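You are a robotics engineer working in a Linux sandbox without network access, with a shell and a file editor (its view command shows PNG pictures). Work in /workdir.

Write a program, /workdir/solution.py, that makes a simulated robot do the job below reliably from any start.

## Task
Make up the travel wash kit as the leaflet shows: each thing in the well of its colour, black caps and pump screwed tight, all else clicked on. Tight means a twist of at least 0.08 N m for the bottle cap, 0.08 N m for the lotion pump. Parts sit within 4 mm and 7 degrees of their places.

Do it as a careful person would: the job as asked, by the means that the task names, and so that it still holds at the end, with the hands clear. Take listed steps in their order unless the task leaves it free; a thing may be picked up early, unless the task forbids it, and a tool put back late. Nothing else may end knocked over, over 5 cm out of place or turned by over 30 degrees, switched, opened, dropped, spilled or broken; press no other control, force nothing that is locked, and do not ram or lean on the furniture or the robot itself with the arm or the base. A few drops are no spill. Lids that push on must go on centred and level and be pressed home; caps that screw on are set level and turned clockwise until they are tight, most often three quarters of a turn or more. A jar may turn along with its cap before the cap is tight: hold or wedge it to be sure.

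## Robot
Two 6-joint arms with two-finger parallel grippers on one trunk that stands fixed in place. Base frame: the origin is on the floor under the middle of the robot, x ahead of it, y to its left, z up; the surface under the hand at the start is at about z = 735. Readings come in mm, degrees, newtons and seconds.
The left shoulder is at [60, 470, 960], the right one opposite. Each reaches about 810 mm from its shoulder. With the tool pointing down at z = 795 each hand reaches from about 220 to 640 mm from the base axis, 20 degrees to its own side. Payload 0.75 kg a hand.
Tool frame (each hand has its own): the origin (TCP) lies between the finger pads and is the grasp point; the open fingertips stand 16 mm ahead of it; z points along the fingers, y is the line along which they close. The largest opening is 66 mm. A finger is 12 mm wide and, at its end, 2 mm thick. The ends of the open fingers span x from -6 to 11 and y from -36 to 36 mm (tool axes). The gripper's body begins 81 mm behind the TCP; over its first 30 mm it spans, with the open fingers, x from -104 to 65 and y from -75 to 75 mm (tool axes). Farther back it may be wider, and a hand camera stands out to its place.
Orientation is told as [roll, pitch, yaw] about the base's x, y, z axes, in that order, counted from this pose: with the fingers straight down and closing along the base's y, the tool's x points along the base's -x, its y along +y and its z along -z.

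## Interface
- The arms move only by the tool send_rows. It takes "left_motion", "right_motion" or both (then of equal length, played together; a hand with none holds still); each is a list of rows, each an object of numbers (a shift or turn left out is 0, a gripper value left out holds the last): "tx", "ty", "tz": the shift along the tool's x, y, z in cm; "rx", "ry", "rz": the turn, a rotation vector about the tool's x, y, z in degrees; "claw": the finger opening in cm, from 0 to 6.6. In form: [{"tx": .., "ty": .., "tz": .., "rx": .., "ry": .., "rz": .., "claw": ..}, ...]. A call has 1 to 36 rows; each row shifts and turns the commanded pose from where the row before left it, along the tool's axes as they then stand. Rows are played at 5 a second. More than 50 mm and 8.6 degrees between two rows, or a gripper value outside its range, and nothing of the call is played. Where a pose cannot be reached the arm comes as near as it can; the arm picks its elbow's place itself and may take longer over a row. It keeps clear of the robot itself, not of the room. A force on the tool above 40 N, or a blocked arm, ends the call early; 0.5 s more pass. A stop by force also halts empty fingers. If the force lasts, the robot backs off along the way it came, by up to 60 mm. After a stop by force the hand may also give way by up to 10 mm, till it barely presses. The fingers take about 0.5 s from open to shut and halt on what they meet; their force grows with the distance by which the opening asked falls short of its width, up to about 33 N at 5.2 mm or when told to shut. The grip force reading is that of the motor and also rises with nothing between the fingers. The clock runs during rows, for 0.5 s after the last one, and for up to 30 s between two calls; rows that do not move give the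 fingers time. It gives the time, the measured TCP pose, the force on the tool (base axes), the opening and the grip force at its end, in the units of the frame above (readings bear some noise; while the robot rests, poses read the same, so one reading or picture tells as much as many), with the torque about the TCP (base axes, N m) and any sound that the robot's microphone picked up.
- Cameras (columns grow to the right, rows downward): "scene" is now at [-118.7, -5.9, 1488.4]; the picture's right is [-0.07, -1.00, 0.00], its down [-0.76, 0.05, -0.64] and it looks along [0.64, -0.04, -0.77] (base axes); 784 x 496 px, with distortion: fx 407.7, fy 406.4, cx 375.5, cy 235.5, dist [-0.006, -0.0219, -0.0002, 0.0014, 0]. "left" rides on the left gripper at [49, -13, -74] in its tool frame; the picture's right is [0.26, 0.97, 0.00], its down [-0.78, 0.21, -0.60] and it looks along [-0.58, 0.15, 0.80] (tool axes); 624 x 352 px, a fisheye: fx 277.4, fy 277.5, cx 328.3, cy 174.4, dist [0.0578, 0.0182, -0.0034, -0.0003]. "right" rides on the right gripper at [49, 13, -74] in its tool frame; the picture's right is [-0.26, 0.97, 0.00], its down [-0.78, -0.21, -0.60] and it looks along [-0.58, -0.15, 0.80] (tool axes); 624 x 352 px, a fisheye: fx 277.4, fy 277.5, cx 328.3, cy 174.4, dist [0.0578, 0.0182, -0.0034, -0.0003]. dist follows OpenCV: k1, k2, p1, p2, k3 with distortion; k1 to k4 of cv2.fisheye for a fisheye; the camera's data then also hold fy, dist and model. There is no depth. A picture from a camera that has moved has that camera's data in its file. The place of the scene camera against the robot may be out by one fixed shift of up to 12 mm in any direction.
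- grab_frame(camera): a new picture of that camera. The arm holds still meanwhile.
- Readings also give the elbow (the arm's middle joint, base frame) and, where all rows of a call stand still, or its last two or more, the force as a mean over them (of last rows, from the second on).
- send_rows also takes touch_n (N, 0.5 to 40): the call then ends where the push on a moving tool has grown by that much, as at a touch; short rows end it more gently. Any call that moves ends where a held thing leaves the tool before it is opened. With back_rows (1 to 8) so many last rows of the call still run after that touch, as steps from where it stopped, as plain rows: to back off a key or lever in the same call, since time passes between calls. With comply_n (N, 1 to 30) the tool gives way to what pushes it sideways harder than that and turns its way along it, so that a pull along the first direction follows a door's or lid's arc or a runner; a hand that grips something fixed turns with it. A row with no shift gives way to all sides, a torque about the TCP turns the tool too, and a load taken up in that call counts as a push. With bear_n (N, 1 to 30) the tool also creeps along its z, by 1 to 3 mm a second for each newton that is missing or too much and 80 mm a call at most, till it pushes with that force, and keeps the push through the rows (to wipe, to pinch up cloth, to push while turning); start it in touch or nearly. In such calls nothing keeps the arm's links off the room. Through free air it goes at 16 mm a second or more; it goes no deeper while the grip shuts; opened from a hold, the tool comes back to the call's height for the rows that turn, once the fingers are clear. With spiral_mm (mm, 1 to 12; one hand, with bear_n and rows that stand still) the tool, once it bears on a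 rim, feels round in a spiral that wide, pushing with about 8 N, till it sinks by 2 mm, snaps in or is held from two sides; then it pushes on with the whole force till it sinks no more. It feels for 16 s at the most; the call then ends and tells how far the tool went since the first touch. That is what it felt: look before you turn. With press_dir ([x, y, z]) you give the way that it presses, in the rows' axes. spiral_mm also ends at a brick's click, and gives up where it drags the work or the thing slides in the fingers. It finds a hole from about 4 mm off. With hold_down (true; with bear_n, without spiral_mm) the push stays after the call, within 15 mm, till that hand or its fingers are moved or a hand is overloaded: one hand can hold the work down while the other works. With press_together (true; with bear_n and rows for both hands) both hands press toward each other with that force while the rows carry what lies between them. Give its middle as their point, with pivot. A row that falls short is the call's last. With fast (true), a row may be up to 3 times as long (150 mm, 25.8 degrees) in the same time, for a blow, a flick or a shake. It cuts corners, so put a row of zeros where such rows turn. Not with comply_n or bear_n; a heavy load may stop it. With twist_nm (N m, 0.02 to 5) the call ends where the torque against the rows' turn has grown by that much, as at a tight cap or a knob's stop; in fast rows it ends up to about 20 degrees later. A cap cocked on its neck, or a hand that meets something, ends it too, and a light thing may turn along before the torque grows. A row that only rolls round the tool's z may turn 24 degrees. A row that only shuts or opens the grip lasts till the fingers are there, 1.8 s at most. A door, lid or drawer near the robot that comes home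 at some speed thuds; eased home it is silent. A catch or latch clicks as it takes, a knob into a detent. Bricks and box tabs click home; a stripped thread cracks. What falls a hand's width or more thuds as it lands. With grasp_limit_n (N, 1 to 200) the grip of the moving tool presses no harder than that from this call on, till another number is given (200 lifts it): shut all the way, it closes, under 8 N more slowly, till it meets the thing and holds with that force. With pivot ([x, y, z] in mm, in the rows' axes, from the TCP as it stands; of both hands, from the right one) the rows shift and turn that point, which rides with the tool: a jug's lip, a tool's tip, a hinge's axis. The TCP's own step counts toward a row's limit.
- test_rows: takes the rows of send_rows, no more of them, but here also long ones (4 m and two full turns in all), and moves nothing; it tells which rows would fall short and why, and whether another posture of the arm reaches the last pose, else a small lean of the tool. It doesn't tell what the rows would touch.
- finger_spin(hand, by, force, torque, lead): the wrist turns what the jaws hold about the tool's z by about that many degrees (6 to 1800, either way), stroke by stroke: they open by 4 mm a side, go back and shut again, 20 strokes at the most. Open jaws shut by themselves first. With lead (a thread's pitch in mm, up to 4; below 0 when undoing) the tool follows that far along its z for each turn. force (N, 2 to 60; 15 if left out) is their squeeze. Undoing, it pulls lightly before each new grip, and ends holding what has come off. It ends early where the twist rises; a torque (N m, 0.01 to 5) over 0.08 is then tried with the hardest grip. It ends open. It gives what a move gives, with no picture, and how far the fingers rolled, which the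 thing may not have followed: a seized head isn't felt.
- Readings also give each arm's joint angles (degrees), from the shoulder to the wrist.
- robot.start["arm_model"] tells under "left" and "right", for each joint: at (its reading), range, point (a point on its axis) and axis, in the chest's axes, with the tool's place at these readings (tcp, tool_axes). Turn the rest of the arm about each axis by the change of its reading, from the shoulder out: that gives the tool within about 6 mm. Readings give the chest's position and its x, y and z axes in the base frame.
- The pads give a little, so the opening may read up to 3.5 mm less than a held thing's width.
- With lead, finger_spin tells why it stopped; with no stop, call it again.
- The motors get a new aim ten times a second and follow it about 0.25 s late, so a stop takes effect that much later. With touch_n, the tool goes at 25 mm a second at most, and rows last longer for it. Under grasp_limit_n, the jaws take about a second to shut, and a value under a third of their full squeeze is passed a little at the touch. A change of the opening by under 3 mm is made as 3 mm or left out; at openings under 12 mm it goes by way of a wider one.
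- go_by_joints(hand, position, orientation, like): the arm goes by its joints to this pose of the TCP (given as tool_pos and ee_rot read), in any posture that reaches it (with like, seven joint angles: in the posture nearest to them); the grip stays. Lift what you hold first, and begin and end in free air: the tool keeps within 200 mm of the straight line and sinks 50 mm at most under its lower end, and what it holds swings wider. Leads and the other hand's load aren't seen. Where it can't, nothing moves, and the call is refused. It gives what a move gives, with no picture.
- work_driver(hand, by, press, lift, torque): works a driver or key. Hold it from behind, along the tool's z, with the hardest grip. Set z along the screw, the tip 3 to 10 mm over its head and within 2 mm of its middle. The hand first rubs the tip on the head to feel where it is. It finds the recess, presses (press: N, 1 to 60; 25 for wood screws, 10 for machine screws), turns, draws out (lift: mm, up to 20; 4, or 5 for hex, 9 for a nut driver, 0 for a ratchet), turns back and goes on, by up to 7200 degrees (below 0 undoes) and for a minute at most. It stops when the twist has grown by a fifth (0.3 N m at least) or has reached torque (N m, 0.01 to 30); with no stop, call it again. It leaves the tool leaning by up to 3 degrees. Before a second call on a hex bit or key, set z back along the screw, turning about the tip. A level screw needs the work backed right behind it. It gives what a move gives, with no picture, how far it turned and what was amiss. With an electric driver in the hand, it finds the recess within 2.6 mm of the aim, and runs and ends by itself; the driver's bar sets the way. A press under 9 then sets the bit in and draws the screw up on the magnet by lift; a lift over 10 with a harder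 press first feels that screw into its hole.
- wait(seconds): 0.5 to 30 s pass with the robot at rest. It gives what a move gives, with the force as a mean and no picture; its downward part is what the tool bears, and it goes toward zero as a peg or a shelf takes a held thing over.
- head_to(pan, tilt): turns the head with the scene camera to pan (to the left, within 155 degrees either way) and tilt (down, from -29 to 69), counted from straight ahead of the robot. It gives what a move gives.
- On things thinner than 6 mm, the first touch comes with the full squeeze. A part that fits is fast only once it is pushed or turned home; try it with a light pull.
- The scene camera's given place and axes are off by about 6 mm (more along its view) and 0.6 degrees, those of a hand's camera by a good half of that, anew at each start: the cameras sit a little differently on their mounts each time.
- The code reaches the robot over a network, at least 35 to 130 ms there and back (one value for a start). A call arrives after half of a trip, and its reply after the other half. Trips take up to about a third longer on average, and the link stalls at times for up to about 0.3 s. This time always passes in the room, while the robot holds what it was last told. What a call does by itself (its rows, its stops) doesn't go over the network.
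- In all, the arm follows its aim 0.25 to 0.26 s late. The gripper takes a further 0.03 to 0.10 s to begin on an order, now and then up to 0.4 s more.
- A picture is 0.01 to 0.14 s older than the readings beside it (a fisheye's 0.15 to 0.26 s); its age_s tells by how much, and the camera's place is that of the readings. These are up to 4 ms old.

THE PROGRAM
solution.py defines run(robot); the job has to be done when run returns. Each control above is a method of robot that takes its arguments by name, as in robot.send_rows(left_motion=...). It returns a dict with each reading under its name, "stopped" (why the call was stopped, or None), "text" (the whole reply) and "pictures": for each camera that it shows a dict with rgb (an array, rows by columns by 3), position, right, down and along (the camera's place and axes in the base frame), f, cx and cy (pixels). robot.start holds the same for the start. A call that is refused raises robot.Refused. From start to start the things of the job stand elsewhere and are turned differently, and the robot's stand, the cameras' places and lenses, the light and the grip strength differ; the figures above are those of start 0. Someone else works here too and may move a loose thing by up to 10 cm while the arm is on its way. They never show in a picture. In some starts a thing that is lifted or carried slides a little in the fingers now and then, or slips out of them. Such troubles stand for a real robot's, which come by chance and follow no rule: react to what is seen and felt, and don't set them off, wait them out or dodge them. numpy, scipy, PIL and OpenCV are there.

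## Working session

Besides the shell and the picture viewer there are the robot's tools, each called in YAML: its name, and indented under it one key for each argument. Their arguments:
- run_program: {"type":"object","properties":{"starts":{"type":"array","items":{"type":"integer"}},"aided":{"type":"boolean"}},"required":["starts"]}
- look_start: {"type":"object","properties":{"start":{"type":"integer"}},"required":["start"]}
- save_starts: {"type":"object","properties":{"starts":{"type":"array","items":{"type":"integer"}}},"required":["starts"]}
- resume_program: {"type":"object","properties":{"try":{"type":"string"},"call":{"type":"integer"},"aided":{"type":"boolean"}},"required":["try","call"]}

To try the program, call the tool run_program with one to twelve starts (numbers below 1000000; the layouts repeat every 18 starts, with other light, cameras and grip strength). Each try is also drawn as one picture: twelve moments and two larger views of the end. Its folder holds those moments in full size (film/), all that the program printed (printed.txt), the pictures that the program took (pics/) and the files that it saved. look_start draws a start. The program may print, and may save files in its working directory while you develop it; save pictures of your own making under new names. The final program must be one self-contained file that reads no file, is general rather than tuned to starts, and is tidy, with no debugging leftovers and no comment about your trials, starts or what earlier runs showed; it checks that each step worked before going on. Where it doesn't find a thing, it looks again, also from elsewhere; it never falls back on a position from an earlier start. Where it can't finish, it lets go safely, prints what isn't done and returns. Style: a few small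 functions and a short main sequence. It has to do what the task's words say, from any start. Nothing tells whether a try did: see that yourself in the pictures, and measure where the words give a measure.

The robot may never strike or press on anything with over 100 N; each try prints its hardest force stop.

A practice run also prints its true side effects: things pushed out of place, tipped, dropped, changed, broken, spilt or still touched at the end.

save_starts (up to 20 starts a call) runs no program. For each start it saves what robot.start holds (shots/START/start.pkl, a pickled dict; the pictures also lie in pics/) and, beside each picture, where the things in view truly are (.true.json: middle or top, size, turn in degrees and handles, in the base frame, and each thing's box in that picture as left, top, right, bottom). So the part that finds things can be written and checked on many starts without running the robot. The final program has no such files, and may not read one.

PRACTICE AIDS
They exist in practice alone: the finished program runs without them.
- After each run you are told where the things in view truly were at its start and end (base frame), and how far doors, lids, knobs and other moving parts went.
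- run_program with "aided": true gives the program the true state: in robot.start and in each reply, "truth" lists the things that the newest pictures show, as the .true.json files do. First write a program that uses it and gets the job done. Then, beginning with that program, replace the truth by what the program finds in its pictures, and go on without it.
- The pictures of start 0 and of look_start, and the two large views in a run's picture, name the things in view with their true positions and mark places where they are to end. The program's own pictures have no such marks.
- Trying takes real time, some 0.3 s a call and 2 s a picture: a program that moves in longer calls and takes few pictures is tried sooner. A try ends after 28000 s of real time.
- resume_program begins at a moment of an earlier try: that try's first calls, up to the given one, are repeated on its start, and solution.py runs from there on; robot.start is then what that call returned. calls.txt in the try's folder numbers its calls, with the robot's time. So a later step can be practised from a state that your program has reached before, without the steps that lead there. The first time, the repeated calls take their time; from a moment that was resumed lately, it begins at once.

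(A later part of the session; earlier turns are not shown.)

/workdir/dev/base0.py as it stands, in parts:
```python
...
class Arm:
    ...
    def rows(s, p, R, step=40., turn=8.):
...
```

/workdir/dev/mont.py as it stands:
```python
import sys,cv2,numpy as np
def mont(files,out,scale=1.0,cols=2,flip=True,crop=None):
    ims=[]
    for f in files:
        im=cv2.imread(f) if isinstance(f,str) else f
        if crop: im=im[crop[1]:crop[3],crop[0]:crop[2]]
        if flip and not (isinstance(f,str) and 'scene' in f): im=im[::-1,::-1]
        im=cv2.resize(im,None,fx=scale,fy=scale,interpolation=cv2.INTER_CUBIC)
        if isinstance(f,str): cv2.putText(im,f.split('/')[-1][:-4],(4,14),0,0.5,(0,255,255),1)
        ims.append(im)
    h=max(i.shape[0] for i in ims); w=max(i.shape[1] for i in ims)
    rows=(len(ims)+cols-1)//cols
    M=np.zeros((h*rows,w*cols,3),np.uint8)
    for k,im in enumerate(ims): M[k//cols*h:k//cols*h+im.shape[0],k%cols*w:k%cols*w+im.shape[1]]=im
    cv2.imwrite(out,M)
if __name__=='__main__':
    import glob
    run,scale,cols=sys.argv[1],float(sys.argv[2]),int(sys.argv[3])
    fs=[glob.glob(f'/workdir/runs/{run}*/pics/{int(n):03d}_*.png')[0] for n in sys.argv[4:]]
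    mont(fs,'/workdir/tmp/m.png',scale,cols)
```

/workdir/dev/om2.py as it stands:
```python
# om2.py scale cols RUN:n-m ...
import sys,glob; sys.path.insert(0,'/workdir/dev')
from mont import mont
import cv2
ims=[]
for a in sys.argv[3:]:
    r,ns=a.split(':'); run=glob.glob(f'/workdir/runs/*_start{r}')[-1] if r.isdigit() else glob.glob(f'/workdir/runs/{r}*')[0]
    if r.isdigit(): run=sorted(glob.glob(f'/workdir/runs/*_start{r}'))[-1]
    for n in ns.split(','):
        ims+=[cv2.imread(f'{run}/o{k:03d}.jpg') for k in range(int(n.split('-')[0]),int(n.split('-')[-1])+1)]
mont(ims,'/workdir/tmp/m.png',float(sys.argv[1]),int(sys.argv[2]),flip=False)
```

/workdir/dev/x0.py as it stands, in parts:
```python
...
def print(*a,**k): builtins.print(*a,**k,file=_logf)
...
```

```bash
cd /workdir && cat dev/lg.sh dev/sm.sh; bash dev/sm.sh 031 | sed 's/ p[0-9]*\b//g' | tr '|' '\n' | grep -v "^ *[a-z ]*@[0-9]* \(ATT0/[0-9.]* \)\?\(h[0-9.]* \)*\([LR][0-9]*>stage \)\?\([LR][0-9]* \)\?\(snap \)\?\(-\?[0-9]*!\? \)*z[-0-9.]*/t[0-9.]* $" | cut -c1-260
```

```text
#!/bin/bash
# lg.sh RUN 'section name' nth [drop regex] [maxlines]
awk -v pat="===== $2" -v n=${3:-1} 'index($0,"=====")==1{f=0} index($0,pat)==1{k++; if(k==n)f=1} f' /workdir/runs/$1/log.txt | grep -Ev "${4:-travel|glide}" | sed 's/F \[.*M \[.*\] w/w/; s/ t [0-9.]* p / /; s/drift \(\[[^]]*\]\).*/d \1/' | tr -s ' ' | awk '/\^o/{printf "%s",$0; next}{printf "\n%s",$0}' | cut -c1-170 | head -${5:-70}
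#!/bin/bash
# usage: sm.sh RUN  -> one compact line per thing
python3 - "$@" <<'P'
import sys,glob,re
for d in sorted(glob.glob(f'/workdir/runs/{sys.argv[1]}*')):
    out=['--- '+d.split('/')[-1]]
    for l in open(d+'/log.txt'):
        l=l.rstrip()
        if l.startswith('====='): m=re.match(r'===== (.*) t (\d+)',l); out.append(f'{m[1][-11:]}@{m[2]}')
        elif m:=re.match(r'  plan .* ([\d.]+) (left|right) (\d+) w .* (True|False)',l): out[-1]+=f' {m[2][0].upper()}{m[3]}'+('' if m[4]=='True' else '>stage')
        elif m:=re.match(r'   INSPECT .* (True|False) \[(.*)\] ([\d.]+)',l): out[-1]+=f' z{float(m[2].split()[2]):.1f}/t{m[3]}' if m[1]=='True' else ' unseen'
        elif m:=re.match(r'\s+#o (\d+) blocked',l): out[-1]+=f' BLOCK(o{m[1]})'
        elif m:=re.match(r'\s+down (\d+)',l): out[-1]=re.sub(r' p\d+( snap)?$',r'\1',out[-1])+f' p{m[1]}'
        elif m:=re.match(r'\s+#o (\d+) pushed',l): out[-1]+=f' PUSHED(o{m[1]})'
        elif m:=re.match(r'\s+left (-?\d+) (True|False)',l): out[-1]+=f' {m[1]}{"!" if m[2]=="True" else ""}' if int(m[1])<60 or m[2]=='True' else ''
        elif m:=re.match(r'\s+TEXT \d+ (.*)',l): out[-1]+=' snap' if m[1]=='heard: snap' else f' <{m[1][:75]}>'
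        elif m:=re.match(r'\s+hollow ([-\d.e]+)',l): out[-1]+=f' h{float(m[1]):.2f}'
        elif m:=re.match(r'\s+ATTITUDE (\d+) (\S+)',l): out[-1]+=f' ATT{m[1]}/{m[2]}'
        elif 'DROPPED' in l: out[-1]+=' DROP'
        elif 'SLID' in l: out[-1]+=' SLID'
        elif m:=re.match(r'\s+PULL changed (\S+) (\d+)',l): out[-1]+=f' PULL{float(m[1]):.2f}/{m[2]}'
        elif re.match(r'[a-zA-Z]',l): out[-1]+=' ['+(l.split(': ')[-1] if l[0].islower() else l)[:90]+']'
    print(' | '.join(out))
P
--- 031_start100 
 lotion pump@621 R78 SLID -24 -54 -84! -114! z-1.3/t0.7 
 brush cover@2059 [it is not where it was] ATT91/0.88 h0.67 R96 snap PUSHED(o235) z-1.9/t1.8 
 lip balm@2381 z0.6/t1.2 [END t 2398.2 real 3179]
--- 031_start101 
 mpoo bottle@195 L48 SLID BLOCK(o11) SLID z-0.6/t0.2 
 oner bottle@402 L12>stage R30 SLID z-0.3/t0.3 
 rush handle@1882 R12 z-2.5/t1.9 z-1.1/t0.9 
 pot lid@2001 L18 [it is not where it was] ATT0/0.93 L18 snap z-0.2/t0.5 
 lip balm@2434 z0.6/t0.8 [END t 2450.4 real 3240]
--- 031_start102 
 mpoo bottle@204 L36 SLID z-1.1/t0.2 
 oner bottle@291 L12>stage R36 SLID z-0.4/t0.6 
 ttle nozzle@532 L24 BLOCK(o51) PULL0.00/83 snap PUSHED(o55) z0.7/t4.2 
 ttle nozzle@643 L42 BLOCK(o69) PULL0.00/93 snap PUSHED(o73) z0.9/t4.6 
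 pump cover@1751 R18 [it is not where it was] ATT1/0.9 R18 snap z-0.4/t0.7 
 hbrush head@2215 R12 BLOCK(o241) PULL0.00/58 snap PUSHED(o245) z1.9/t1.0 
 lip balm@2574 z0.9/t0.5 [END t 2590.9 real 3512]
--- 031_start103 
 bottle cap@1062 L48 BLOCK(o101) BLOCK(o114) BLOCK(o126) BLOCK(o139) BLOCK(o151) BLOCK(o162) [it does not go into its seat] L48 BLOCK(o180) 48 -24 -54! -84! z0.3/t1.0 
 pump cover@1839 R6 BLOCK(o260) PULL0.44/43 snap z-0.4/t0.6 
 lip balm@2575 z0.7/t0.7 [END t 2591.8 real 3513]
--- 031_start105 
 ttle nozzle@615 L48 BLOCK(o52) PULL0.00/88 snap PUSHED(o56) z1.0/t3.8 
 bottle cap@1235 R42 BLOCK(o114) 42 0 -40 -70 -100! -130! z0.5/t0.6 
 brush cover@2466 h0.10 R78 BLOCK(o281) snap z-1.1/t1.6 
 lip balm@2784 z0.8/t0.3 [END t 2801.2 real 3745]
--- 031_start109 
 mpoo bottle@200 L42 SLID SLID BLOCK(o10) BLOCK(o18) z-1.3/t1.0 
 ttle nozzle@695 L30 BLOCK(o55) PULL0.00/64 snap PUSHED(o59) z0.6/t2.3 
 lotion pump@907 R72 SLID -24 -54 -84 -114 -144 -174 -204 -234 -264! -294! z-0.1/t1.7 
 bottle cap@1389 L30 BLOCK(o123) -24 -54 -84! -114! z0.2/t0.5 
 brush cover@2451 h0.21 h0.49 R42 SLID snap z-1.3/t1.9 
 lip balm@2704 z0.7/t1.2 [END t 2721.0 real 3646]
--- 031_start93 
 bottle cap@1080 L36 BLOCK(o95) -24 -54 -84! -114! z0.3/t0.6 
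 hbrush head@2083 R12 BLOCK(o225) PULL0.00/62 snap PUSHED(o229) z1.7/t2.8 
 brush cover@2181 h0.15 h0.76 L72 SLID snap z-1.1/t1.7 
 lip balm@2458 z0.8/t0.7 [END t 2475.4 real 3279]
--- 031_start94 
 tion bottle@395 L0>stage R24 BLOCK(o31) z-0.8/t0.9 
 lotion pump@762 R72 SLID BLOCK(o70) SLID SLID BLOCK(o85) -24 -54 -84! -114! z-0.9/t0.8 
 brush cover@2554 h0.22 h0.77 R78 SLID BLOCK(o269) BLOCK(o281) BLOCK(o293) snap z-1.9/t1.7 
 lip balm@3093 z0.7/t0.7 [END t 3110.1 real 4058]
--- 031_start96 
 hbrush head@2051 R18 BLOCK(o230) PULL0.15/62 snap PUSHED(o234) z0.8/t1.7 
 lip balm@2382 z0.6/t0.8 [END t 2400.6 real 3229]
--- 031_start97 
 ttle nozzle@512 L18 BLOCK(o45) PULL0.00/89 snap PUSHED(o49) z1.1/t4.7 
 lotion pump@686 R96>stage R66 SLID BLOCK(o80) SLID BLOCK(o89) SLID BLOCK(o97) BLOCK(o109) SLID BLOCK(o115) -24 -54 -84 -114! -144! z-0.7/t0.4 
 brush cover@2664 h0.11 h0.76 R54 BLOCK(o287) BLOCK(o297) BLOCK(o307) snap z-1.6/t1.8 
 lip balm@3202 z0.8/t1.2 [END t 3218.5 real 4138]
--- 031_start98 
 oner bottle@332 L12>stage R42 BLOCK(o27) z-1.1/t2.0 
 ttle nozzle@691 L48 [it is not where it was] ATT1/0.81 R36 snap z0.7/t0.8 
 lip balm@2145 R6 z10.9/t0.8 z0.9/t1.0 
 lip balm@2658 z0.8/t0.5 [END t 2675.5 real 3607]
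--- 031_start99 
 ttle nozzle@560 R18 [it is not where it was] ATT1/0.85 R24 BLOCK(o56) PULL0.01/83 snap PUSHED(o60) z0.9/t4.5 
 lotion pump@715 R66 -24 -54 -84! -114 <stopped in row 1 (right hand): the held thing left the tool; the commanded > -144 <stopped in row 9 (right hand): the held thing left the tool; the commanded > [the hand cannot turn it] z0.0/t1.4 -40! -70! z-0.3/t1.2 
 bottle cap@1516 L42 BLOCK(o136) -24 -54 -84! -114! z0.5/t0.8 
 pot lid@2174 L24 snap PUSHED(o238) z-0.3/t0.4 
 brush cover@2341 h0.42 R72 BLOCK(o265) snap z-1.6/t1.8 
 lip balm@2652 z0.4/t1.1 [END t 2667.6 real 3635]
```

```bash
cd /workdir && bash dev/lg.sh 031_start109 'lotion pump' 1 'glide|\^o|travel|caddy \[|down 0.0' 140 | cut -c1-210
```

```text
===== lotion pump t 907.8 call 517 real 1059
 plan lotion pump 7.9 right 72 w 31 46 130 54 [ 548.38 -103.63 806.73] True
 see lotion pump [-1.16 -2.2 0.63] [ 1.03 -1.36 -0.29] 0.95 173
 see lotion pump [-1.09 -1.66 -0.7 ] [ 0.37 -0.45 0.19] 0.93 138
 see lotion pump [-1.64 -1.7 -2.38] [-0.2 0.36 0.34] 0.78 126
 gripped [ 497.28 -223.97 758.45] err [1.35 1.07 0.38] [-0.41 0.32 -0.23] w 29.6 31.4 
 see lotion pump [-0.66 1.11 -2.28] [-0.41 0.53 0.46] 0.7 99
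 see lotion pump [0.96 0.06 1.47] [ 0.73 -0.96 -0.28] 0.86 117
 see lotion pump [-2.7 0.14 -0.17] [-0.42 -0.25 0.01] 0.53 133
 see lotion pump [-1.35 -3.52 -1.55] [-0.06 -0.69 0.01] 0.82 190
 SLID
 see lotion bottle [ 0.77 0.25 -0.31] [-0.08 -0.36 -1.65] 0.89 299
 see lotion pump [ 0.47 -0.7 0.51] [ 0.04 1.03 -0.01] 0.77 200
 see lotion pump [ 0.01 -0.01 -0.01] [0.01 0.04 0. ] 0.77 200
 see lotion bottle [ 0.6 0.18 -0.29] [-0.28 -0.26 -0.69] 0.85 277
 down 0.3 [ 544.82 -109.67 874.46] err [-0.16 0.1 51.75] [-0.21 -0.15 0.02] w 29.6 30.6 
 down 0.2 [ 545.05 -109.86 871.83] err [ 0.06 -0.09 49.11] [-0.28 -0.02 -0. ] w 29.6 31.0 
 down 0.1 [ 544.82 -109.83 869.57] err [-0.16 -0.07 46.86] [-0.2 -0.06 -0.13] w 29.6 30.7 
 see lotion pump [ 0.76 -0.85 -0.15] [ 0.36 1.3 -0.02] 0.76 156
 see lotion pump [ 0. -0.01 -0.02] [ 0.08 0.11 -0. ] 0.76 157
 see lotion bottle [ 0.99 -0.01 -0.26] [-0.57 -0.59 0.08] 0.88 261
 see lotion pump [ 1.56 -1.02 0.07] [-0.56 0.67 0. ] 0.86 230
 see lotion bottle [0.26 0.22 0.08] [ 0.49 0.13 -0.51] 0.8 167
 down 0.1 [ 544.64 -110.1 832.77] err [ 0.74 -0.16 9.42] [-0.21 0.11 -0.33] w 29.6 30.5 
 down 0.4 [ 544.74 -109.69 832.68] err [0.84 0.25 9.33] [ 0.11 -0.16 -0.24] w 29.6 30.9 
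 down 1.0 [ 543.99 -109.75 829.75] err [0.08 0.18 6.4 ] [ 0.07 0.03 -0.18] w 29.6 31.2 
 down 0.9 [ 544.01 -109.66 829.77] err [0.11 0.27 6.42] [ 0.15 -0.05 -0.08] w 29.6 30.9 
 down 1.7 [ 543.95 -109.48 829.68] err [0.05 0.46 6.33] [ 0.2 -0.2 0.03] w 29.6 30.7 
 strokes right 24 84 96 helper 30 1.18
 down 0.2 [458.72 63.13 787.48] err [ 1.09 -0.56 2.33] [-0.34 -0.23 -0.12] w 0.0 24.2 
 down 0.7 [458.48 63.33 785.72] err [ 0.86 -0.35 0.58] [-0.09 -0.14 -0.12] w 0.0 24.1 
 down 1.0 [459.62 63.18 785.71] err [ 1.99 -0.51 0.56] [-0.27 -0.53 -0.08] w 0.0 24.1 
 down 1.8 [459.86 62.95 785.62] err [ 2.24 -0.74 0.47] [-0.62 -0.6 0.44] w 0.0 24.1 
 down 2.9 [459.79 62.76 785.53] err [ 2.16 -0.92 0.38] [-0.55 -0.64 0.4 ] w 0.0 24.3 
 down 4.2 [459.71 62.48 785.34] err [ 2.09 -1.21 0.19] [-0.48 -0.68 0.35] w 0.0 24.6 
 down 5.7 [459.58 62.51 785.21] err [ 1.95 -1.18 0.07] [-0.77 -0.88 0.07] w 0.0 24.4 
 see lotion pump [-0.49 1.63 0.25] [ 0.53 -0.29 -0. ] 0.88 139
 see lotion pump [-0.36 1.2 0.06] [ 0.83 -0.41 -0. ] 0.91 154
 see lotion pump [-0.14 1.3 -0.38] [ 0.96 -0.35 0. ] 0.87 145
 stroke 30 [ 548.16 -103.24 837.01] err [0.58 0.94 2.87] [0.03 0.01 0.22] w 45.8 0.0 
 see lotion pump [-0.33 -0.22 0.32] [ 0. 0. -0.] 0.81 128
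 gripped [ 548.09 -104.67 836.12] err [ 0.13 -0. 1.66] [ 0.11 0. -0.14] w 29.6 31.3 
 stroke 96 [ 547.93 -102.63 835.04] err [1.24 0.29 1.38] [-0.17 -0.41 0.61] w 29.6 30.3 
 left 744 False
 see lotion pump [-0.37 -0.13 0.12] [ 0. 0. -0.] 0.84 128
 gripped [ 548.27 -103.93 834.95] err [0.69 0.86 1.17] [0.13 0.18 0.06] w 29.8 31.5 
 stroke 96 [ 547.8 -102.74 834.08] err [1.49 0.31 1.1 ] [-0.28 -0.48 0.35] w 29.8 30.8 
 left 648 False
 see lotion pump [0.42 0.19 0.13] [ 0. 0. -0.] 0.78 125
 gripped [ 548.5 -103.67 833.51] err [0.5 0.94 0.4 ] [ 0.11 -0.1 0.01] w 30.0 31.2 
 stroke 96 [ 547.74 -102.98 832.54] err [ 1.01 -0.12 0.23] [-0.18 -0.53 0.76] w 30.0 31.1 
 left 552 False
 see lotion pump [ 0.41 0.32 -0.08] [ 0. 0. -0.] 0.82 133
 gripped [ 549.59 -103.86 832.73] err [1.18 0.42 0.5 ] [ 0.12 -0.01 0.06] w 29.8 31.0 
 stroke 96 [ 547.99 -102.79 831.41] err [ 0.85 -0.25 -0.02] [-0.49 -0.18 0.74] w 29.8 31.1 
 left 456 False
 see lotion pump [-0.66 -0.7 -0.06] [ 0. 0. -0.] 0.83 136
 gripped [ 549.24 -102.6 831.86] err [1.49 2.39 0.48] [ 0.3 -0.1 -0.1] w 29.6 31.0 
 stroke 96 [ 547.64 -104.76 830.58] err [ 1.15 -1.51 0. ] [ 0. -0.34 0.33] w 29.6 30.9 
 left 360 False
 see lotion pump [-0.15 -0.52 0.24] [ 0. 0. -0.] 0.8 122
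 gripped [ 549.04 -103.17 832.18] err [1.44 2.33 1.37] [ 0.32 0.08 -0.01] w 29.4 31.0 
 stroke 96 [ 547.95 -104.21 831.04] err [ 1.61 -0.45 1.03] [-0.18 -0.54 0.73] w 29.6 31.1 
 left 264 False
 see lotion pump [ 0.03 0.25 -0.18] [ 0. 0. -0.] 0.85 137
 gripped [ 549.13 -102.94 829.87] err [1.5 2.32 0.04] [0.22 0.16 0.22] w 29.6 30.9 
 stroke 96 [ 548.05 -104.35 828.71] err [ 1.68 -0.84 -0.32] [-0.06 -0.26 0.68] w 29.6 31.0 
 left 168 False
 see lotion pump [-0. 0.88 -0.19] [ 0. 0. -0.] 0.81 133
 gripped [ 548.8 -102.89 829.45] err [1.16 1.49 0.61] [ 0.3 -0.13 0.17] w 29.8 30.9 
 stroke 96 [ 548.61 -103.14 828.43] err [ 2.24 -0.51 0.39] [-0.33 -0.31 0.68] w 29.8 30.5 
 left 72 False
 see lotion pump [-0.06 -0.33 0.59] [ 0. 0. -0.] 0.85 134
 gripped [ 548.05 -102.33 829.57] err [0.48 2.37 0.94] [0.22 0.16 0.21] w 30.0 30.9 
 stroke 96 [ 548.55 -103.68 828.88] err [ 2.25 -0.72 1.05] [-0. -0.45 0.52] w 30.0 30.6 
 left -24 False
 see lotion pump [ 0.75 0.23 -0.22] [ 0. 0. -0.] 0.81 133
 gripped [ 548.31 -102.02 829.45] err [-0.02 2.46 1.85] [0.12 0.17 0.23] w 29.8 31.3 
 stroke 30 [ 548.2 -103.09 828.92] err [0.58 1.12 1.57] [0.34 0.06 0.84] w 29.8 30.9 
 left -54 False
 see lotion pump [-0.17 -0.47 0.4 ] [ 0. 0. -0.] 0.88 137
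 gripped [ 549.46 -102.01 830.15] err [1.31 2.94 2.4 ] [ 0.3 -0.32 0.31] w 30.0 30.8 
 stroke 30 [ 547.28 -103.98 828.89] err [-0.17 0.7 1.19] [ 0.31 -0.39 1.13] w 30.0 31.0 
 left -84 False
 see lotion pump [-0.96 -0.23 -0.16] [ 0. 0. -0.] 0.77 123
 gripped [ 547.1 -103.41 828.97] err [-0.1 1.77 1.42] [0.22 0.24 0.33] w 29.6 31.1 
 stroke 30 [ 546.3 -104.71 827.61] err [-0.2 0.2 0.07] [-0.04 -0.16 0.95] w 29.8 31.1 
 left -114 False
 see lotion pump [-0.26 -0.34 -0.26] [ 0. 0. -0.] 0.83 138
 gripped [ 547.78 -102.74 828.85] err [0.85 2.78 1.57] [0.21 0.06 0.25] w 29.8 30.9 
 stroke 30 [ 546.24 -104.92 827.76] err [0.01 0.34 0.47] [ 0.14 -0.06 0.92] w 29.8 30.8 
 left -144 False
 see lotion pump [-0.27 0.07 0.08] [ 0. 0. -0.] 0.8 117
 gripped [ 548.01 -102.79 829.94] err [1.34 2.66 2.57] [ 0.29 -0.11 -0.04] w 29.8 31.3 
 stroke 30 [ 545.57 -105.16 828.34] err [-0.4 0.03 0.97] [ 0.13 -0.28 1.02] w 30.0 30.9 
 left -174 False
 see lotion pump [-0.07 0.1 0.16] [ 0. 0. -0.] 0.82 128
 gripped [ 548.04 -102.3 829.8 ] err [1.45 3.06 2.27] [ 0.5 0.08 -0.16] w 29.8 30.8 
 stroke 30 [ 545.6 -105.18 828.16] err [-0.29 -0.09 0.63] [ 0.21 -0.34 1.11] w 30.0 31.3 
 left -204 False
 see lotion pump [-0.2 -0.47 -0.09] [ 0. 0. -0.] 0.84 136
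 gripped [ 546.48 -104.65 829.15] err [0.08 1.18 1.71] [0.3 0.14 0.15] w 29.8 31.0 
 stroke 30 [ 545.8 -104.59 827.86] err [0.1 0.98 0.42] [ 0.17 -0.43 1.27] w 29.8 31.0 
 left -234 False
 see lotion pump [-0.9 -0.56 0.05] [ 0. 0. -0.] 0.77 125
 gripped [ 545.7 -103.97 828.83] err [0.2 2.42 1.34] [ 0.28 -0.03 0.05] w 29.8 30.3 
 stroke 30 [ 544.31 -106.02 827.57] err [-0.49 0.1 0.08] [ 0.14 -0.09 1.19] w 29.8 30.5 
 left -264 True
 see lotion pump [-0.3 -0.14 -0.18] [ 0. 0. -0.] 0.83 126
 gripped [ 545.68 -104.94 830.26] err [0.49 1.59 2.95] [0.3 0.13 0.25] w 29.8 31.1 
 stroke 30 [ 544.86 -105.14 828.47] err [0.36 1.12 1.16] [ 0.33 -0.53 1.13] w 30.0 31.2 
 left -294 True
 see lotion bottle [-0.08 -0.07 -0.04] [ 0.27 -0.02 -0.36] 0.66 33
 see lotion pump [-0.13 0.22 -0.12] [ 0.47 -1.56 -0. ] 0.92 152
 INSPECT lotion pump True [-0.13 0.22 -0.12] 1.7
```

```bash
cd /workdir && python3 - <<'P'
import glob,re
import numpy as np
for d in sorted(glob.glob('runs/03[01]_*')):
    name=None; rows=[]
    def flush():
        if rows: print(d[-8:],name[:10].ljust(10),' '.join(rows))
    for l in open(d+'/log.txt'):
        if l.startswith('====='): flush(); name=l[6:]; rows=[]
        m=re.match(r'\s+stroke (\d+).* err \[(.*?)\] \[(.*?)\] F \[(.*?)\] M \[(.*?)\] w (\S+) (\S+)',l)
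        if m:
            M=float(m[5].split()[2]); rz=float(m[3].split()[2])
            rows.append(f'{M*100:.0f}'+(f'/{rz:.1f}' if int(m[1])<=40 else ''))
        if re.match(r'\s+left -?\d+ True',l): rows[-1]+='!'
        m=re.match(r'  strokes (\w+) (\d+)',l)
        if m: rows.append(m[1][0].upper()+m[2])
    flush()
P
```

```text
_start74 lotion pum R6 3/0.4 4 10 5 4 6 2 7 10 8 10/0.6 51/2.1! 52/2.0!
_start74 bottle cap L42 12/0.1 13 14 13 16 17 15 16 -10 16 12 7/0.0 29/-0.4! 38/0.3!
_start74 bottle cap R12 4/0.3 0 6 8 11 8 4 6 9 8 11/0.2 37/1.4! 31/1.1!
_start75 lotion pum R18 1/0.2 10 12 11 9 12 10 10 13 13 8/0.2 56/1.6! 52/1.8!
_start75 bottle cap L36 13/0.4 21 21 20 19 16 23 25 19 19 22/0.4 37/0.5! 33/0.3!
_start75 bottle cap R36 7/0.2 17 22 24 17 18 23 21 14 19 21/0.1 29/0.3 33/0.3! 26/0.5 24/0.5 37/0.8!
_start77 lotion pum R36 9/0.2 8 8 13 13 14 15 14 12 13 8 21/0.1 35/0.7! 36/0.6!
_start77 bottle cap L18 1/0.3 13 8 10 11 12 10 10 11 13 12/0.8 34/1.0! 37/1.2!
_start77 bottle cap L36 6/0.5 17 16 16 21 13 18 17 17 19 17/0.2 55/1.0! 50/1.0!
_start79 lotion pum R24 -5/0.1 12 10 10 8 8 13 11 9 12 12/0.6 26/0.8! 31/0.9!
_start79 bottle cap L30 4/0.2 18 13 15 13 14 16 12 13 14 5/0.1 41/1.1! 30/0.9!
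_start79 bottle cap R36 4/0.1 15 18 16 14 15 18 16 17 15 9 23/0.4 29/0.7! 36/1.1!
_start81 lotion pum R6 -4/0.2 4 9 3 6 7 5 10 3 4 14/0.3 38/0.9! 34/0.9!
_start81 bottle cap R12 2/0.1 4 10 8 8 5 7 12 5 5 15/0.8 31/1.6! 34/1.5!
_start86 lotion pum R6 1/0.1 4 9 0 1 8 4 3 7 7 17/0.7! 45/2.2!
_start86 bottle cap L24 -1/0.1 15 13 13 12 12 13 14 12 11 14/0.4 51/2.2! 70/2.5!
_start86 bottle cap R18 1/0.1 14 10 13 18 12 10 11 7 11 14/0.2 19/0.5 20/0.6 19/0.4 36/1.0! 19/0.2 24/0.6!
_start88 lotion pum R24 4/0.3 11 8 14 10 12 9 8 13 11 16/0.4 64/1.8! 61/1.8!
_start88 bottle cap L30 8/0.0 14 15 13 12 16 15 14 15 14 12/0.1 36/0.9! 59/1.1!
_start88 bottle cap R36 10/0.1 14 14 13 13 19 15 12 16 13 15 49/1.3! 51/1.1!
_start89 lotion pum R24 6/0.4 14 12 10 24 14 12 17 9 14 23/0.7 66/2.3! 72/2.3!
_start89 bottle cap L30 6/0.2 11 13 15 12 14 16 19 6 14 15/0.1 62/1.2! 52/1.4!
_start89 bottle cap L42 9/0.1 16 19 16 19 18 14 23 18 18 15 17 10/-0.1 37/0.2! 37/0.1!
_start90 lotion pum R6 2/0.5 9 6 7 7 5 9 8 6 9 8/0.2 30/1.1! 28/1.5!
_start90 bottle cap L36 11/0.1 18 15 10 17 16 14 16 15 14 13/0.4 38/0.5! 35/0.4!
_start90 bottle cap R18 6/0.3 11 16 7 12 12 12 9 11 10 16/0.5 47/1.6! 39/1.1!
_start91 lotion pum R24 4/0.1 11 11 10 10 14 9 13 12 9 10/0.4 55/1.9! 65/2.1!
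_start91 bottle cap L42 9/0.2 15 21 16 11 17 18 14 17 16 17/0.6 44/0.6! 37/0.6!
_start91 bottle cap R36 8/0.2 17 12 21 17 16 11 17 14 12 15/0.5 50/1.1! 55/1.4!
start100 lotion pum R30 14/0.3 14 14 10 10 10 15 12 17 13 12/0.3 38/0.9! 37/0.9!
start100 bottle cap L30 7/0.5 14 14 10 13 15 15 17 12 14 16/0.6 47/1.4! 50/1.2!
start100 bottle cap L42 12/-0.0 13 14 18 13 18 13 20 18 20 11 32/0.9! 59/1.3!
start101 lotion pum R18 2/0.1 6 9 12 8 11 12 7 15 11 10/0.3 28/1.3! 30/1.0!
start101 bottle cap L42 10/0.0 20 21 21 13 16 18 16 19 13 20 17 11/0.2 40/0.9! 41/0.8!
start101 bottle cap R36 5/0.2 14 19 19 19 15 16 20 17 16 15/0.6 41/1.4! 52/1.4!
start102 lotion pum R18 -5/-0.0 12 7 12 12 13 8 12 13 14 14/0.4 37/1.1! 50/1.7!
start102 bottle cap L36 6/0.2 12 11 16 17 13 16 19 13 19 14/0.2 52/1.4! 64/1.8!
start102 bottle cap R36 10/0.1 19 19 18 17 15 16 15 16 15 18/-0.1 39/0.9! 42/0.6!
start103 lotion pum R6 4/0.1 6 3 5 7 5 7 -2 6 1 14/0.4 51/2.0! 54/2.2!
start103 bottle cap R36 19/0.2 5 6 9 9 4 5 3 6 9 7 4 5 22/0.5! 51/0.8!
start103 bottle cap R18 3/0.2 9 6 9 8 6 9 7 8 8 13/0.5 53/1.6! 53/2.1!
start105 lotion pum R24 6/0.2 12 6 11 8 11 9 11 13 10 17/0.8 53/1.9! 57/1.8!
start105 bottle cap R42 -1/0.2 14 8 7 9 7 9 8 9 9 14 11 10 10 10 10 5 8 7 10 9 8/-0.1 11/-0.2 34/0.7! 44/0.7!
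start105 bottle cap R36 8/0.4 10 18 17 14 17 10 9 15 15 10 4/0.3 20/0.6 40/1.0! 66/1.7!
start109 lotion pum R24 0/0.2 9 14 12 9 10 10 10 6 11 8/0.8 22/1.1 19/0.9 21/0.9 21/1.0 22/1.1 21/1.3 24/1.2! 23/1.1!
start109 bottle cap L42 11/0.1 20 12 20 21 20 19 16 14 19 20/0.2 56/1.1! 58/0.9!
start109 bottle cap R36 8/0.1 16 16 15 18 18 14 14 19 16 12/0.5 45/1.1! 43/1.1!
_start93 lotion pum R18 3/0.3 9 9 9 12 8 9 12 11 11 11/0.5 47/1.7! 49/1.8!
_start93 bottle cap L36 10/0.1 15 26 20 20 19 17 19 23 21 14/-0.2 61/1.5! 57/0.9!
_start93 bottle cap R36 7/0.1 23 17 23 21 22 17 15 19 21 21/0.1 38/0.7! 37/0.7!
_start94 lotion pum R30 8/0.5 9 14 9 12 14 11 11 10 14 17/0.1 27/0.4! 29/0.4!
_start94 bottle cap L30 7/0.3 17 19 18 16 16 13 18 18 11 20/0.5 26/0.8 26/0.9 30/0.7! 31/0.9!
_start94 bottle cap L42 8/-0.0 16 20 17 15 13 18 15 17 12 19 11 12/0.1 51/0.9! 48/0.9!
_start96 lotion pum R24 4/0.1 16 15 9 17 12 14 11 15 11 14/0.6 24/0.9 29/0.8! 28/0.5!
_start96 bottle cap L30 8/0.2 24 17 16 16 21 16 16 14 17 14/0.2 20/0.4 33/1.1! 44/1.3!
_start96 bottle cap L42 15/0.3 18 23 22 20 23 17 18 19 -2 18 27/0.5 58/1.1! 57/1.3!
_start97 lotion pum R18 -1/0.1 11 10 6 11 13 10 7 9 7 8/0.5 20/0.6 36/1.2! 24/0.8!
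_start97 bottle cap L24 5/0.3 14 15 4 9 14 13 6 11 11 12/0.5 39/1.1! 40/1.0!
_start97 bottle cap R36 8/0.2 16 16 20 13 14 15 15 17 16 15 49/0.3! 47/0.8!
_start98 lotion pum R12 5/0.0 6 9 5 7 10 8 7 8 9 11/0.1 31/1.0! 25/0.9!
_start98 bottle cap L42 1/0.3 15 14 18 13 19 17 17 14 17 14 18 16 10/0.1 50/0.9! 52/1.0!
_start98 bottle cap R24 1/0.4 17 13 16 15 14 13 10 13 15 17/0.5 28/0.7! 24/0.4 21/0.5 25/0.5 22/0.1 28/0.7!
_start99 lotion pum R6 1/0.1 4 6 5 1 8 4 7 7 2 8/0.4 53/1.9! -3/0.5 -7/0.5 R0 2/0.1 39! 43/1.9!
_start99 bottle cap R18 0/0.4 9 14 8 3 7 11 14 10 12 7 15/0.6 51/1.7! 45/1.9!
_start99 bottle cap R12 2/0.2 10 7 8 4 10 7 5 6 10 11/0.8 51/2.2! 50/1.9!
```

```bash
cd /workdir && cat dev/t3.py; python3 dev/t3.py 'bottle cap' '03[01]_*' | cut -c1-200
```

```text
import sys,re,glob
import numpy as np
np.set_printoptions(precision=1,suppress=True,linewidth=200)
name=sys.argv[1]
def vec(s): return np.array(list(map(float,s.split())))
for run in sorted(sum((glob.glob('/workdir/runs/'+a) for a in sys.argv[2:]),[])):
    sec=''; on=False
    for l in open(run+'/log.txt'):
        if l.startswith('====='): sec=l; on=False
        if name not in sec: continue
        if '  plan' in l: final='True' in l; m=re.search(r'(left|right) (\d+)',l); plan=m[1][0]+m[2]; grips=0
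        if 'gripped' in l and not on and final and not grips: on=True; grips=1; by=np.zeros(3); cad=np.zeros(3); mode=''; downs=[]; fails=0
        if not on: continue
        v=re.findall(r'\[([^]]*)\]',l)
        if l.strip().startswith('caddy') and not downs:
            sh,c=l.split()[-2:]
            if float(sh)>.7 and int(c)>30: cad+=vec(v[0]); mode+=f'c{c} '; fails=0
            else: fails+=1
        if l.strip().startswith('see') and fails==3: by+=vec(v[0]); mode+=f'b{l.split()[-1]} '; fails=0
        if l.strip().startswith('down'): downs.append(vec(v[1]))
        elif downs and 'TEXT' not in l:
            print(run[-3:],plan,'BLOCK' if 'blocked' in l else 'ok   ',mode,'cad',cad,'by',by,'first',downs[0],'last',downs[-1]); on=False
t74 r18 ok    c32 c42  cad [ 0.2 -0.9  0.1] by [0. 0. 0.] first [ 0.6 -0.2 16.4] last [1.  0.8 6.3]
t74 r30 ok    c68 c73  cad [ 0.3 -1.7 -0.1] by [0. 0. 0.] first [-0.6  1.4 14.8] last [1.3 0.5 6.6]
t75 l24 ok    c128 c150  cad [ 0.3 -0.2 -0.2] by [0. 0. 0.] first [-0.8  1.  13.3] last [ 0.5 -0.7  6.8]
t75 r24 ok    c51 c57  cad [0.1 0.1 0. ] by [0. 0. 0.] first [-0.   0.4 16.6] last [0.8 0.9 7.2]
t77 l30 ok    c67 c98  cad [ 0.1 -0.3 -0.1] by [0. 0. 0.] first [ 0.2  0.3 15.5] last [ 1.4 -0.5  6.5]
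t77 l24 ok    c58 c69  cad [ 0.1 -0.  -0.1] by [0. 0. 0.] first [-0.2  0.  16.7] last [ 1.1 -1.   6.7]
t79 l24 ok    c133 c153  cad [ 0.3 -0.1 -0.1] by [0. 0. 0.] first [-0.1 -0.  15.3] last [ 1.2 -1.8  6.3]
t79 r30 ok    c59 c66  cad [ 0.2  0.3 -0. ] by [0. 0. 0.] first [-0.1 -0.8 13. ] last [1.3 0.8 6.3]
t81 l36 ok    b28 c61  cad [ 1.3 -0.2 -0.2] by [-1.   0.3  0.2] first [-0.2  0.3 10.2] last [ 0.5 -1.2  7.3]
t86 l24 ok    c76 c111  cad [ 0.4 -0.3 -0.1] by [0. 0. 0.] first [ 0.1 -0.2 14.4] last [ 0.8 -0.6  6.9]
t86 l36 ok    b37 c58  cad [-0.3 -0.6 -0.1] by [ 0.5 -0.   0.1] first [-0.4  1.4 11.8] last [ 0.9 -1.   7.1]
t88 l24 ok    c128 c151  cad [ 0.4  0.1 -0.1] by [0. 0. 0.] first [ 0.4 -0.  16.5] last [ 1.9 -1.4  7.1]
t88 r30 ok    c42 c59  cad [ 0.4 -0.2 -0.1] by [0. 0. 0.] first [ 0.9 -0.5 17.2] last [1.3 0.5 6.8]
t89 l24 BLOCK c77 c111  cad [ 0.2 -0.2 -0.3] by [0. 0. 0.] first [ 1.  -0.2 17.3] last [ 0.9 -0.3 15. ]
t89 l36 ok    b30 c65  cad [-0.5  0.8 -0. ] by [ 0.6 -0.5 -0.1] first [-1.   0.3 16.9] last [ 1.6 -1.   6.3]
t90 l30 ok    c87 c134  cad [ 0.7 -0.1 -0.1] by [0. 0. 0.] first [-0.1  0.3 15. ] last [ 0.6 -0.9  6.7]
t90 l42 ok    b30 c49  cad [-0.4  0.  -0.2] by [0.4 0.1 0.2] first [ 0.1 -0.8 16. ] last [-0.1 -0.   7.2]
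t91 l30 ok    c113 c138  cad [ 0.7  1.7 -0.9] by [0. 0. 0.] first [-0.6  0.3 10.7] last [ 1.5 -2.1  6.8]
t91 l42 BLOCK b49 c50  cad [-1.7  5.5 -0.6] by [0.8 1.  0.4] first [ 0.6 -0.6 16.9] last [ 0.4  0.1 16.7]
100 l24 ok    c93 c120  cad [ 0.6 -0.  -0.1] by [0. 0. 0.] first [-0.7  0.  14.4] last [ 0.7 -1.1  6.9]
100 r30 ok    c42 c64  cad [-0.6 -0.4 -0. ] by [0. 0. 0.] first [ 0.4  0.3 16.8] last [1.5 1.4 6.3]
101 l42 ok    c70 c118  cad [-0.6  1.4 -0.5] by [0. 0. 0.] first [ 0.2 -1.1 16.4] last [ 0.6 -0.7  7.5]
101 r24 ok    c37 c63  cad [ 0.  -0.8 -0.2] by [0. 0. 0.] first [ 0.3  0.2 15.8] last [1.9 0.9 6.5]
102 l24 ok    c132 c159  cad [ 0.2 -0.  -0.2] by [0. 0. 0.] first [ 0.1  0.2 16.6] last [ 1.1 -1.2  6.9]
102 l36 ok    b37 c47  cad [-1.5  1.2  0.9] by [ 1.2 -1.1 -0.8] first [ 0.6 -0.2 14.3] last [ 0.3 -0.4  7.3]
103 l48 BLOCK b21 b42  cad [0. 0. 0.] by [ 2.4 -1.2 -1.1] first [ 0.5 -1.1 19.1] last [ 0.4 -1.  18.7]
103 l48 BLOCK b17 b63  cad [0. 0. 0.] by [ 1.3 -0.6 -0.8] first [ 0.1 -0.3 17.3] last [-0.  -0.8 17.4]
103 r24 ok    c36 c62  cad [-0.1  0.1 -0.4] by [0. 0. 0.] first [ 0.4 -0.1 15.4] last [ 1.  -0.1  6.8]
105 r42 BLOCK b24 b62  cad [0. 0. 0.] by [ 1.4  1.2 -1.6] first [ 0.1  0.3 19.2] last [-0.2  0.3 19.4]
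105 r30 ok    b49 c32  cad [ 0.   0.1 -0.7] by [ 0.  -0.1  0.5] first [ 0.8  0.1 16.8] last [0.8 0.2 7.1]
109 l30 BLOCK c79 c107  cad [-0.7  5.2 -0.7] by [0. 0. 0.] first [-0.7 -0.3 17.2] last [ 0.6 -1.1 17. ]
109 l42 ok    b11 c36  cad [ 0.3  1.2 -0.2] by [ 0.9 -0.1  0.1] first [-0.1 -1.  16.8] last [ 0.5 -0.4  6.7]
t93 l36 BLOCK b40 c62  cad [-0.6 -0.5  0.6] by [ 0.5  0.2 -0.6] first [ 2.  -0.8 16.3] last [ 0.9  0.3 15.8]
t93 r30 ok    c36 c50  cad [0.1 0.6 0.1] by [0. 0. 0.] first [ 0.4  0.2 14.6] last [1.6 0.7 6.7]
t94 l24 ok    c46 c67  cad [ 0.6  0.1 -0.3] by [0. 0. 0.] first [ 1.  -0.3 16.8] last [ 0.5 -0.5  6.4]
t94 l30 ok    b44 c50  cad [-0.6  0.1  0.2] by [ 0.9 -0.4 -0.2] first [-0.  -0.  16.1] last [ 0.8 -0.1  6.6]
t96 l24 ok    c90 c99  cad [ 0.  -0.  -0.5] by [0. 0. 0.] first [ 0.3  0.4 16.1] last [ 1.4 -1.1  6.4]
t96 r30 ok    c32 c59  cad [ 0.7  0.1 -0.1] by [0. 0. 0.] first [ 0.1 -0.5 15.1] last [1.  1.5 7.1]
t97 l24 ok    c123 c146  cad [ 0.1  0.  -0.2] by [0. 0. 0.] first [ 0.3 -0.5 17.2] last [ 0.9 -1.6  7.5]
t97 r30 ok    c46 c59  cad [ 0.2  0.1 -0. ] by [0. 0. 0.] first [-0.3 -0.8 13.9] last [ 0.2 -0.5  7.1]
t98 l36 ok    c100 c133  cad [ 0.1 -0.6 -0.1] by [0. 0. 0.] first [-0.1  0.4 15.6] last [ 0.7 -0.7  6.7]
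t98 r18 ok    c69 c75  cad [ 0.4 -0.3 -0.2] by [0. 0. 0.] first [ 0.3  0.2 16.1] last [1.5 0.4 6.8]
t99 l36 ok    c65 c117  cad [ 0.4 -0.1 -0.1] by [0. 0. 0.] first [ 0.3 -0.2 15.5] last [ 0.9 -0.8  6.6]
t99 l42 BLOCK b31 c35  cad [-0.2 -0.4 -0.1] by [0.  0.3 0.1] first [ 1.3 -0.6 17. ] last [-0.4 -0.3 16.2]
```

```bash
cd /workdir && bash dev/lg.sh 031_start103 'bottle cap' 1 'glide|\^o|travel|down 0.0|see bottle nozzle' 90 | cut -c1-150
```

```text
===== bottle cap t 1062.8 call 638 real 1302
 caddy [0.3 0.16 0.12] [ 0.02 -0.01 0.05] 0.9 320
 plan bottle cap 4.9 left 48 w 28 43 -45 -33 [530.39 -57.85 806.88] True
 see bottle cap [ 1.52 -0.35 -0.92] [0.09 0.22 0. ] 0.98 86
 see bottle cap [ 1.29 0.06 -1.39] [0.17 0.3 0. ] 0.99 89
 see bottle cap [ 1.58 -0.1 -0.21] [ 0.12 0.3 -0. ] 0.99 88
 gripped [336.59 180.69 761.28] err [ 0.01 0.76 -0.92] [-0.12 -0.35 0.03] w 27.0 32.7 
 see bottle cap [-0.12 0.36 -0.33] [-0.2 -0.29 0. ] 0.9 57
 see bottle cap [-0.13 0.1 -0.18] [ 0.57 0.87 -0. ] 0.72 44
 see bottle cap [ 0.15 -0.07 -0.53] [0.98 2. 0. ] 0.95 60
 caddy [ 0. 0. -0.01] [ 0. -0. 0.] 0.0 0
 caddy [ 0. 0. -0.01] [ 0. -0. -4.] 0.0 0
 caddy [ 0. 0. -0.01] [ 0. -0. 4.] 0.0 0
 see shampoo bottle [ 0.7 -0.56 0.3 ] [-0. 0. -0.] 0.92 21
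 see shampoo bottle [-0.38 -0.33 -0.05] [0.24 0.11 0.4 ] 0.89 22
 see bottle cap [-0.19 0.09 0.12] [ 0.03 -0.06 0. ] 0.81 50
 see bottle cap [ 0.44 -0.14 -0.98] [ 1.6 3.05 -0. ] 0.9 58
 caddy [ 0.18 -0.16 -0.3 ] [ 0. -0. 0.13] 1.0 14
 caddy [ 1.84 -0.26 -0.45] [ 0.04 0.01 -5.31] 0.6 12
 caddy [ 1. -0.45 -0.3 ] [-0. -0. 4.26] 0.87 13
 see shampoo bottle [ 1.66 -0.62 -1.36] [-0. 0. 0.] 0.79 42
 see shampoo bottle [-0.81 -0.51 -0.1 ] [0.29 1.12 0.51] 0.88 81
 down 0.6 [529.41 -57.11 851.33] err [ 0.88 -1. 18.98] [-0.56 -0.47 -0.39] w 27.0 33.0 
 down 1.4 [528.9 -57.11 851.03] err [ 0.37 -1. 18.68] [-0.4 -0.47 -0.34] w 27.0 32.8 
 #o 101 blocked
 see bottle cap [-0.19 0.1 0.14] [ 0.09 -0.07 0. ] 0.89 54
 see bottle cap [ 0.33 -0.11 -0.94] [ 1.6 3.01 -0.02] 0.94 58
 caddy [0. 0. 1.06] [ 0. -0. 0.] 0.0 0
 caddy [0. 0. 1.06] [ 0. -0. -4.] 0.0 0
 caddy [0. 0. 1.06] [ 0. -0. 4.] 0.0 0
 see shampoo bottle [-0.77 0.33 0.48] [-0. -0. -0.] 0.91 42
 see shampoo bottle [-0.55 -0.64 -0.07] [ 0.11 0.95 -0.26] 0.86 132
 see bottle cap [-0.19 0.1 0.15] [ 0.08 -0.05 0. ] 0.86 52
 see bottle cap [ 0.28 -0.09 -0.93] [ 1.62 3.01 -0. ] 0.94 60
 caddy [-0.84 0.35 0.56] [ 0.01 0. -0.01] 1.0 8
 caddy [0. 0. 0.58] [ 0. -0. -4.] 0.0 0
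 caddy [-0.2 -0.37 0.58] [ 0. -0. 3.93] 1.0 8
 see shampoo bottle [-0.34 0.19 0. ] [-0. 0. -0.] 0.92 51
 see shampoo bottle [-0.13 -0.78 -0.01] [ 0. 0.58 -0.2 ] 0.9 48
 see bottle cap [-0.19 0.12 -0.17] [0.65 1.02 0. ] 0.66 42
 see bottle cap [ 0.26 -0.12 -0.59] [0.97 1.93 0.01] 0.88 56
 caddy [-0.39 -0.56 0.59] [ 0. -0. -0.02] 1.0 26
 caddy [ 3.49 -1.33 0.44] [ 0.03 0. -4.25] 0.87 20
 caddy [ 0.82 -0.52 0.57] [-0. -0. 4.2] 0.87 20
 see shampoo bottle [ 1.47 -0.65 -0.67] [-0. 0. 0.] 0.81 55
 see shampoo bottle [-0.25 -0.65 -0.03] [0.09 0.71 0.15] 0.85 105
 down 0.6 [530.63 -57.85 851.41] err [ 1.62 -1.71 18.88] [ 0.03 -0.27 0.09] w 27.0 32.9 
 down 1.4 [530.57 -57.93 851.22] err [ 1.57 -1.79 18.69] [-0.04 -0.6 -0.15] w 27.0 32.9 
 #o 114 blocked
 see bottle cap [-0.21 0.11 0.11] [0.09 0.1 0. ] 0.9 55
 caddy [0. 0. 1.25] [ 0. -0. 0.] 0.0 0
 caddy [0. 0. 1.25] [ 0. -0. -4.] 0.0 0
 caddy [0. 0. 1.25] [ 0. -0. 4.] 0.0 0
 see shampoo bottle [-0.61 0.52 0.29] [-0. 0. 0.] 0.89 42
 see shampoo bottle [-0.21 -0.58 -0.01] [ 0.15 0.66 -0.11] 0.86 148
 see bottle cap [-0.2 0.1 0.12] [0.06 0.05 0. ] 0.88 53
 see bottle cap [ 0.35 -0.12 -0.94] [ 1.58 3.01 -0.01] 0.93 59
 caddy [0. 0. 0.96] [ 0. -0. 0.] 0.0 0
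 caddy [0. 0. 0.96] [ 0. -0. -4.] 0.0 0
 caddy [0. 0. 0.96] [ 0. -0. 4.] 0.0 0
 see shampoo bottle [-0.34 0.03 -0. ] [-0. -0. 0.] 0.94 50
 see shampoo bottle [-0.03 -0.62 0.01] [ 0.11 0.49 -0.02] 0.91 49
 see bottle cap [-0.14 0.12 -0.13] [ 0.54 0.68 -0. ] 0.73 45
 see bottle cap [ 0.24 -0.12 -0.67] [ 1.13 2.28 -0. ] 0.89 54
 caddy [-1.11 0.21 0.95] [ 0.02 0. -1.05] 0.9 18
 caddy [ 2.89 -0.13 0.84] [ 0.03 0. -4.3 ] 0.83 20
 caddy [-0.03 -0.22 0.93] [ 0.01 -0. 4.21] 0.89 17
 see shampoo bottle [ 1.17 -0.54 -0.63] [-0. 0. -0.] 0.79 55
 see shampoo bottle [-0.17 -0.49 -0.03] [0.21 0.64 0.21] 0.85 103
 down 0.7 [529.38 -57.11 851.23] err [ 1.13 -1.55 19.09] [-0.03 -0.32 -0.02] w 27.0 33.3 
 down 1.5 [529.29 -57.1 851.13] err [ 1.04 -1.53 19. ] [-0.04 -0.44 0.06] w 27.0 32.6 
 #o 126 blocked
 see bottle cap [-0.22 0.12 0.13] [0.09 0.06 0. ] 0.89 54
 see bottle cap [ 0.41 -0.15 -0.95] [ 1.46 2.89 -0. ] 0.93 59
 caddy [0. 0. 1.59] [ 0. -0. 0.] 0.0 0
 caddy [0. 0. 1.59] [ 0. -0. -4.] 0.0 0
 caddy [0. 0. 1.59] [ 0. -0. 4.] 0.0 0
 see shampoo bottle [-0.94 0.53 0.77] [ 0. -0. 0.] 0.95 43
 see shampoo bottle [-0.04 -0.51 0.01] [ 0.17 0.55 -0.05] 0.88 150
 see bottle cap [-0.22 0.12 0.15] [0.09 0.01 0. ] 0.89 54
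 see bottle cap [ 0.25 -0.07 -0.91] [ 1.67 3.05 -0.01] 0.94 61
 caddy [0. 0. 0.82] [ 0. -0. 0.] 0.0 0
 caddy [0. 0. 0.82] [ 0. -0. -4.] 0.0 0
 caddy [0. 0. 0.82] [ 0. -0. 4.] 0.0 0
 see shampoo bottle [ 0.2 -0.07 -0.19] [0. 0. 0.] 0.88 43
 see shampoo bottle [ 0.11 -0.43 0. ] [ 0.24 0.42 -0.27] 0.87 42
 see bottle cap [-0.14 0.12 -0.04] [ 0.44 0.43 -0. ] 0.73 45
 see bottle cap [ 0.29 -0.13 -0.74] [1.19 2.46 0. ] 0.85 54
 caddy [-0.87 0.09 1. ] [ 0.01 0. -0.83] 1.0 21
```

```bash
cd /workdir && for n in 'bottle nozzle' 'pump cover' 'toothbrush head' 'pot lid'; do echo "== $n"; python3 dev/t3.py "$n" '03[01]_*' '02[89]_*' > tmp/o.txt; wc -l < tmp/o.txt; grep -E " b[0-9]+ +cad| [a-zA-Z]+ +cad" tmp/o.txt | cut -c1-170; done
```

```text
== bottle nozzle
67
t62 l48 ok    b114 b127 b134  cad [0. 0. 0.] by [-0.3 -1.6 -0.4] first [-0.3 -0.2  8. ] last [-0.2 -0.1  0.9]
t66 l42 ok    b115 b126 b114  cad [0. 0. 0.] by [-0.1 -0.8 -1.5] first [ 0.2 -1.5  9.5] last [1.  0.6 1.1]
t72 r30 BLOCK b136 b111  cad [0. 0. 0.] by [-0.6 -0.4  0.1] first [0.2 0.1 7.5] last [ 0.6 -0.2  4.8]
t73 l78 BLOCK b77 b61  cad [0. 0. 0.] by [-0.  -1.  -0.2] first [0.2 0.3 7.1] last [ 0.  -0.3  4.6]
t74 l48 ok    b120 b132  cad [0. 0. 0.] by [ 1.2  0.2 -1.1] first [ 0.5 -0.4  9.1] last [-0.3  1.5  2.6]
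t90 r30 ok    b133 b110  cad [0. 0. 0.] by [-0.3 -0.3 -1.2] first [-0.3  0.8  7.5] last [0.7 0.2 0.3]
102 l42 BLOCK b125 b131  cad [0. 0. 0.] by [ 0.6  0.6 -0.6] first [ 0.1 -0.3  7.5] last [ 0.6 -0.8  3.2]
109 l42 ok    b117 b135  cad [0. 0. 0.] by [ 1.2  0.3 -0.6] first [ 0.1 -0.3  8.4] last [-0.1  0.2 -0.2]
== pump cover
33
== toothbrush head
35
t73 r90 ok    b19 c150 c225 b39 c131 c174 b49 b45 b42  cad [ 0.  -1.5  0.5] by [-17.6   5.2  -3.6] first [-0.   0.2  9.9] last [ 0.1  0.  -4. ]
== pot lid
69
```

```bash
cd /workdir && python3 dev/om2.py 1 3 103:98,100,101,180 105:112,114 && echo ok
```

```text
ok
```

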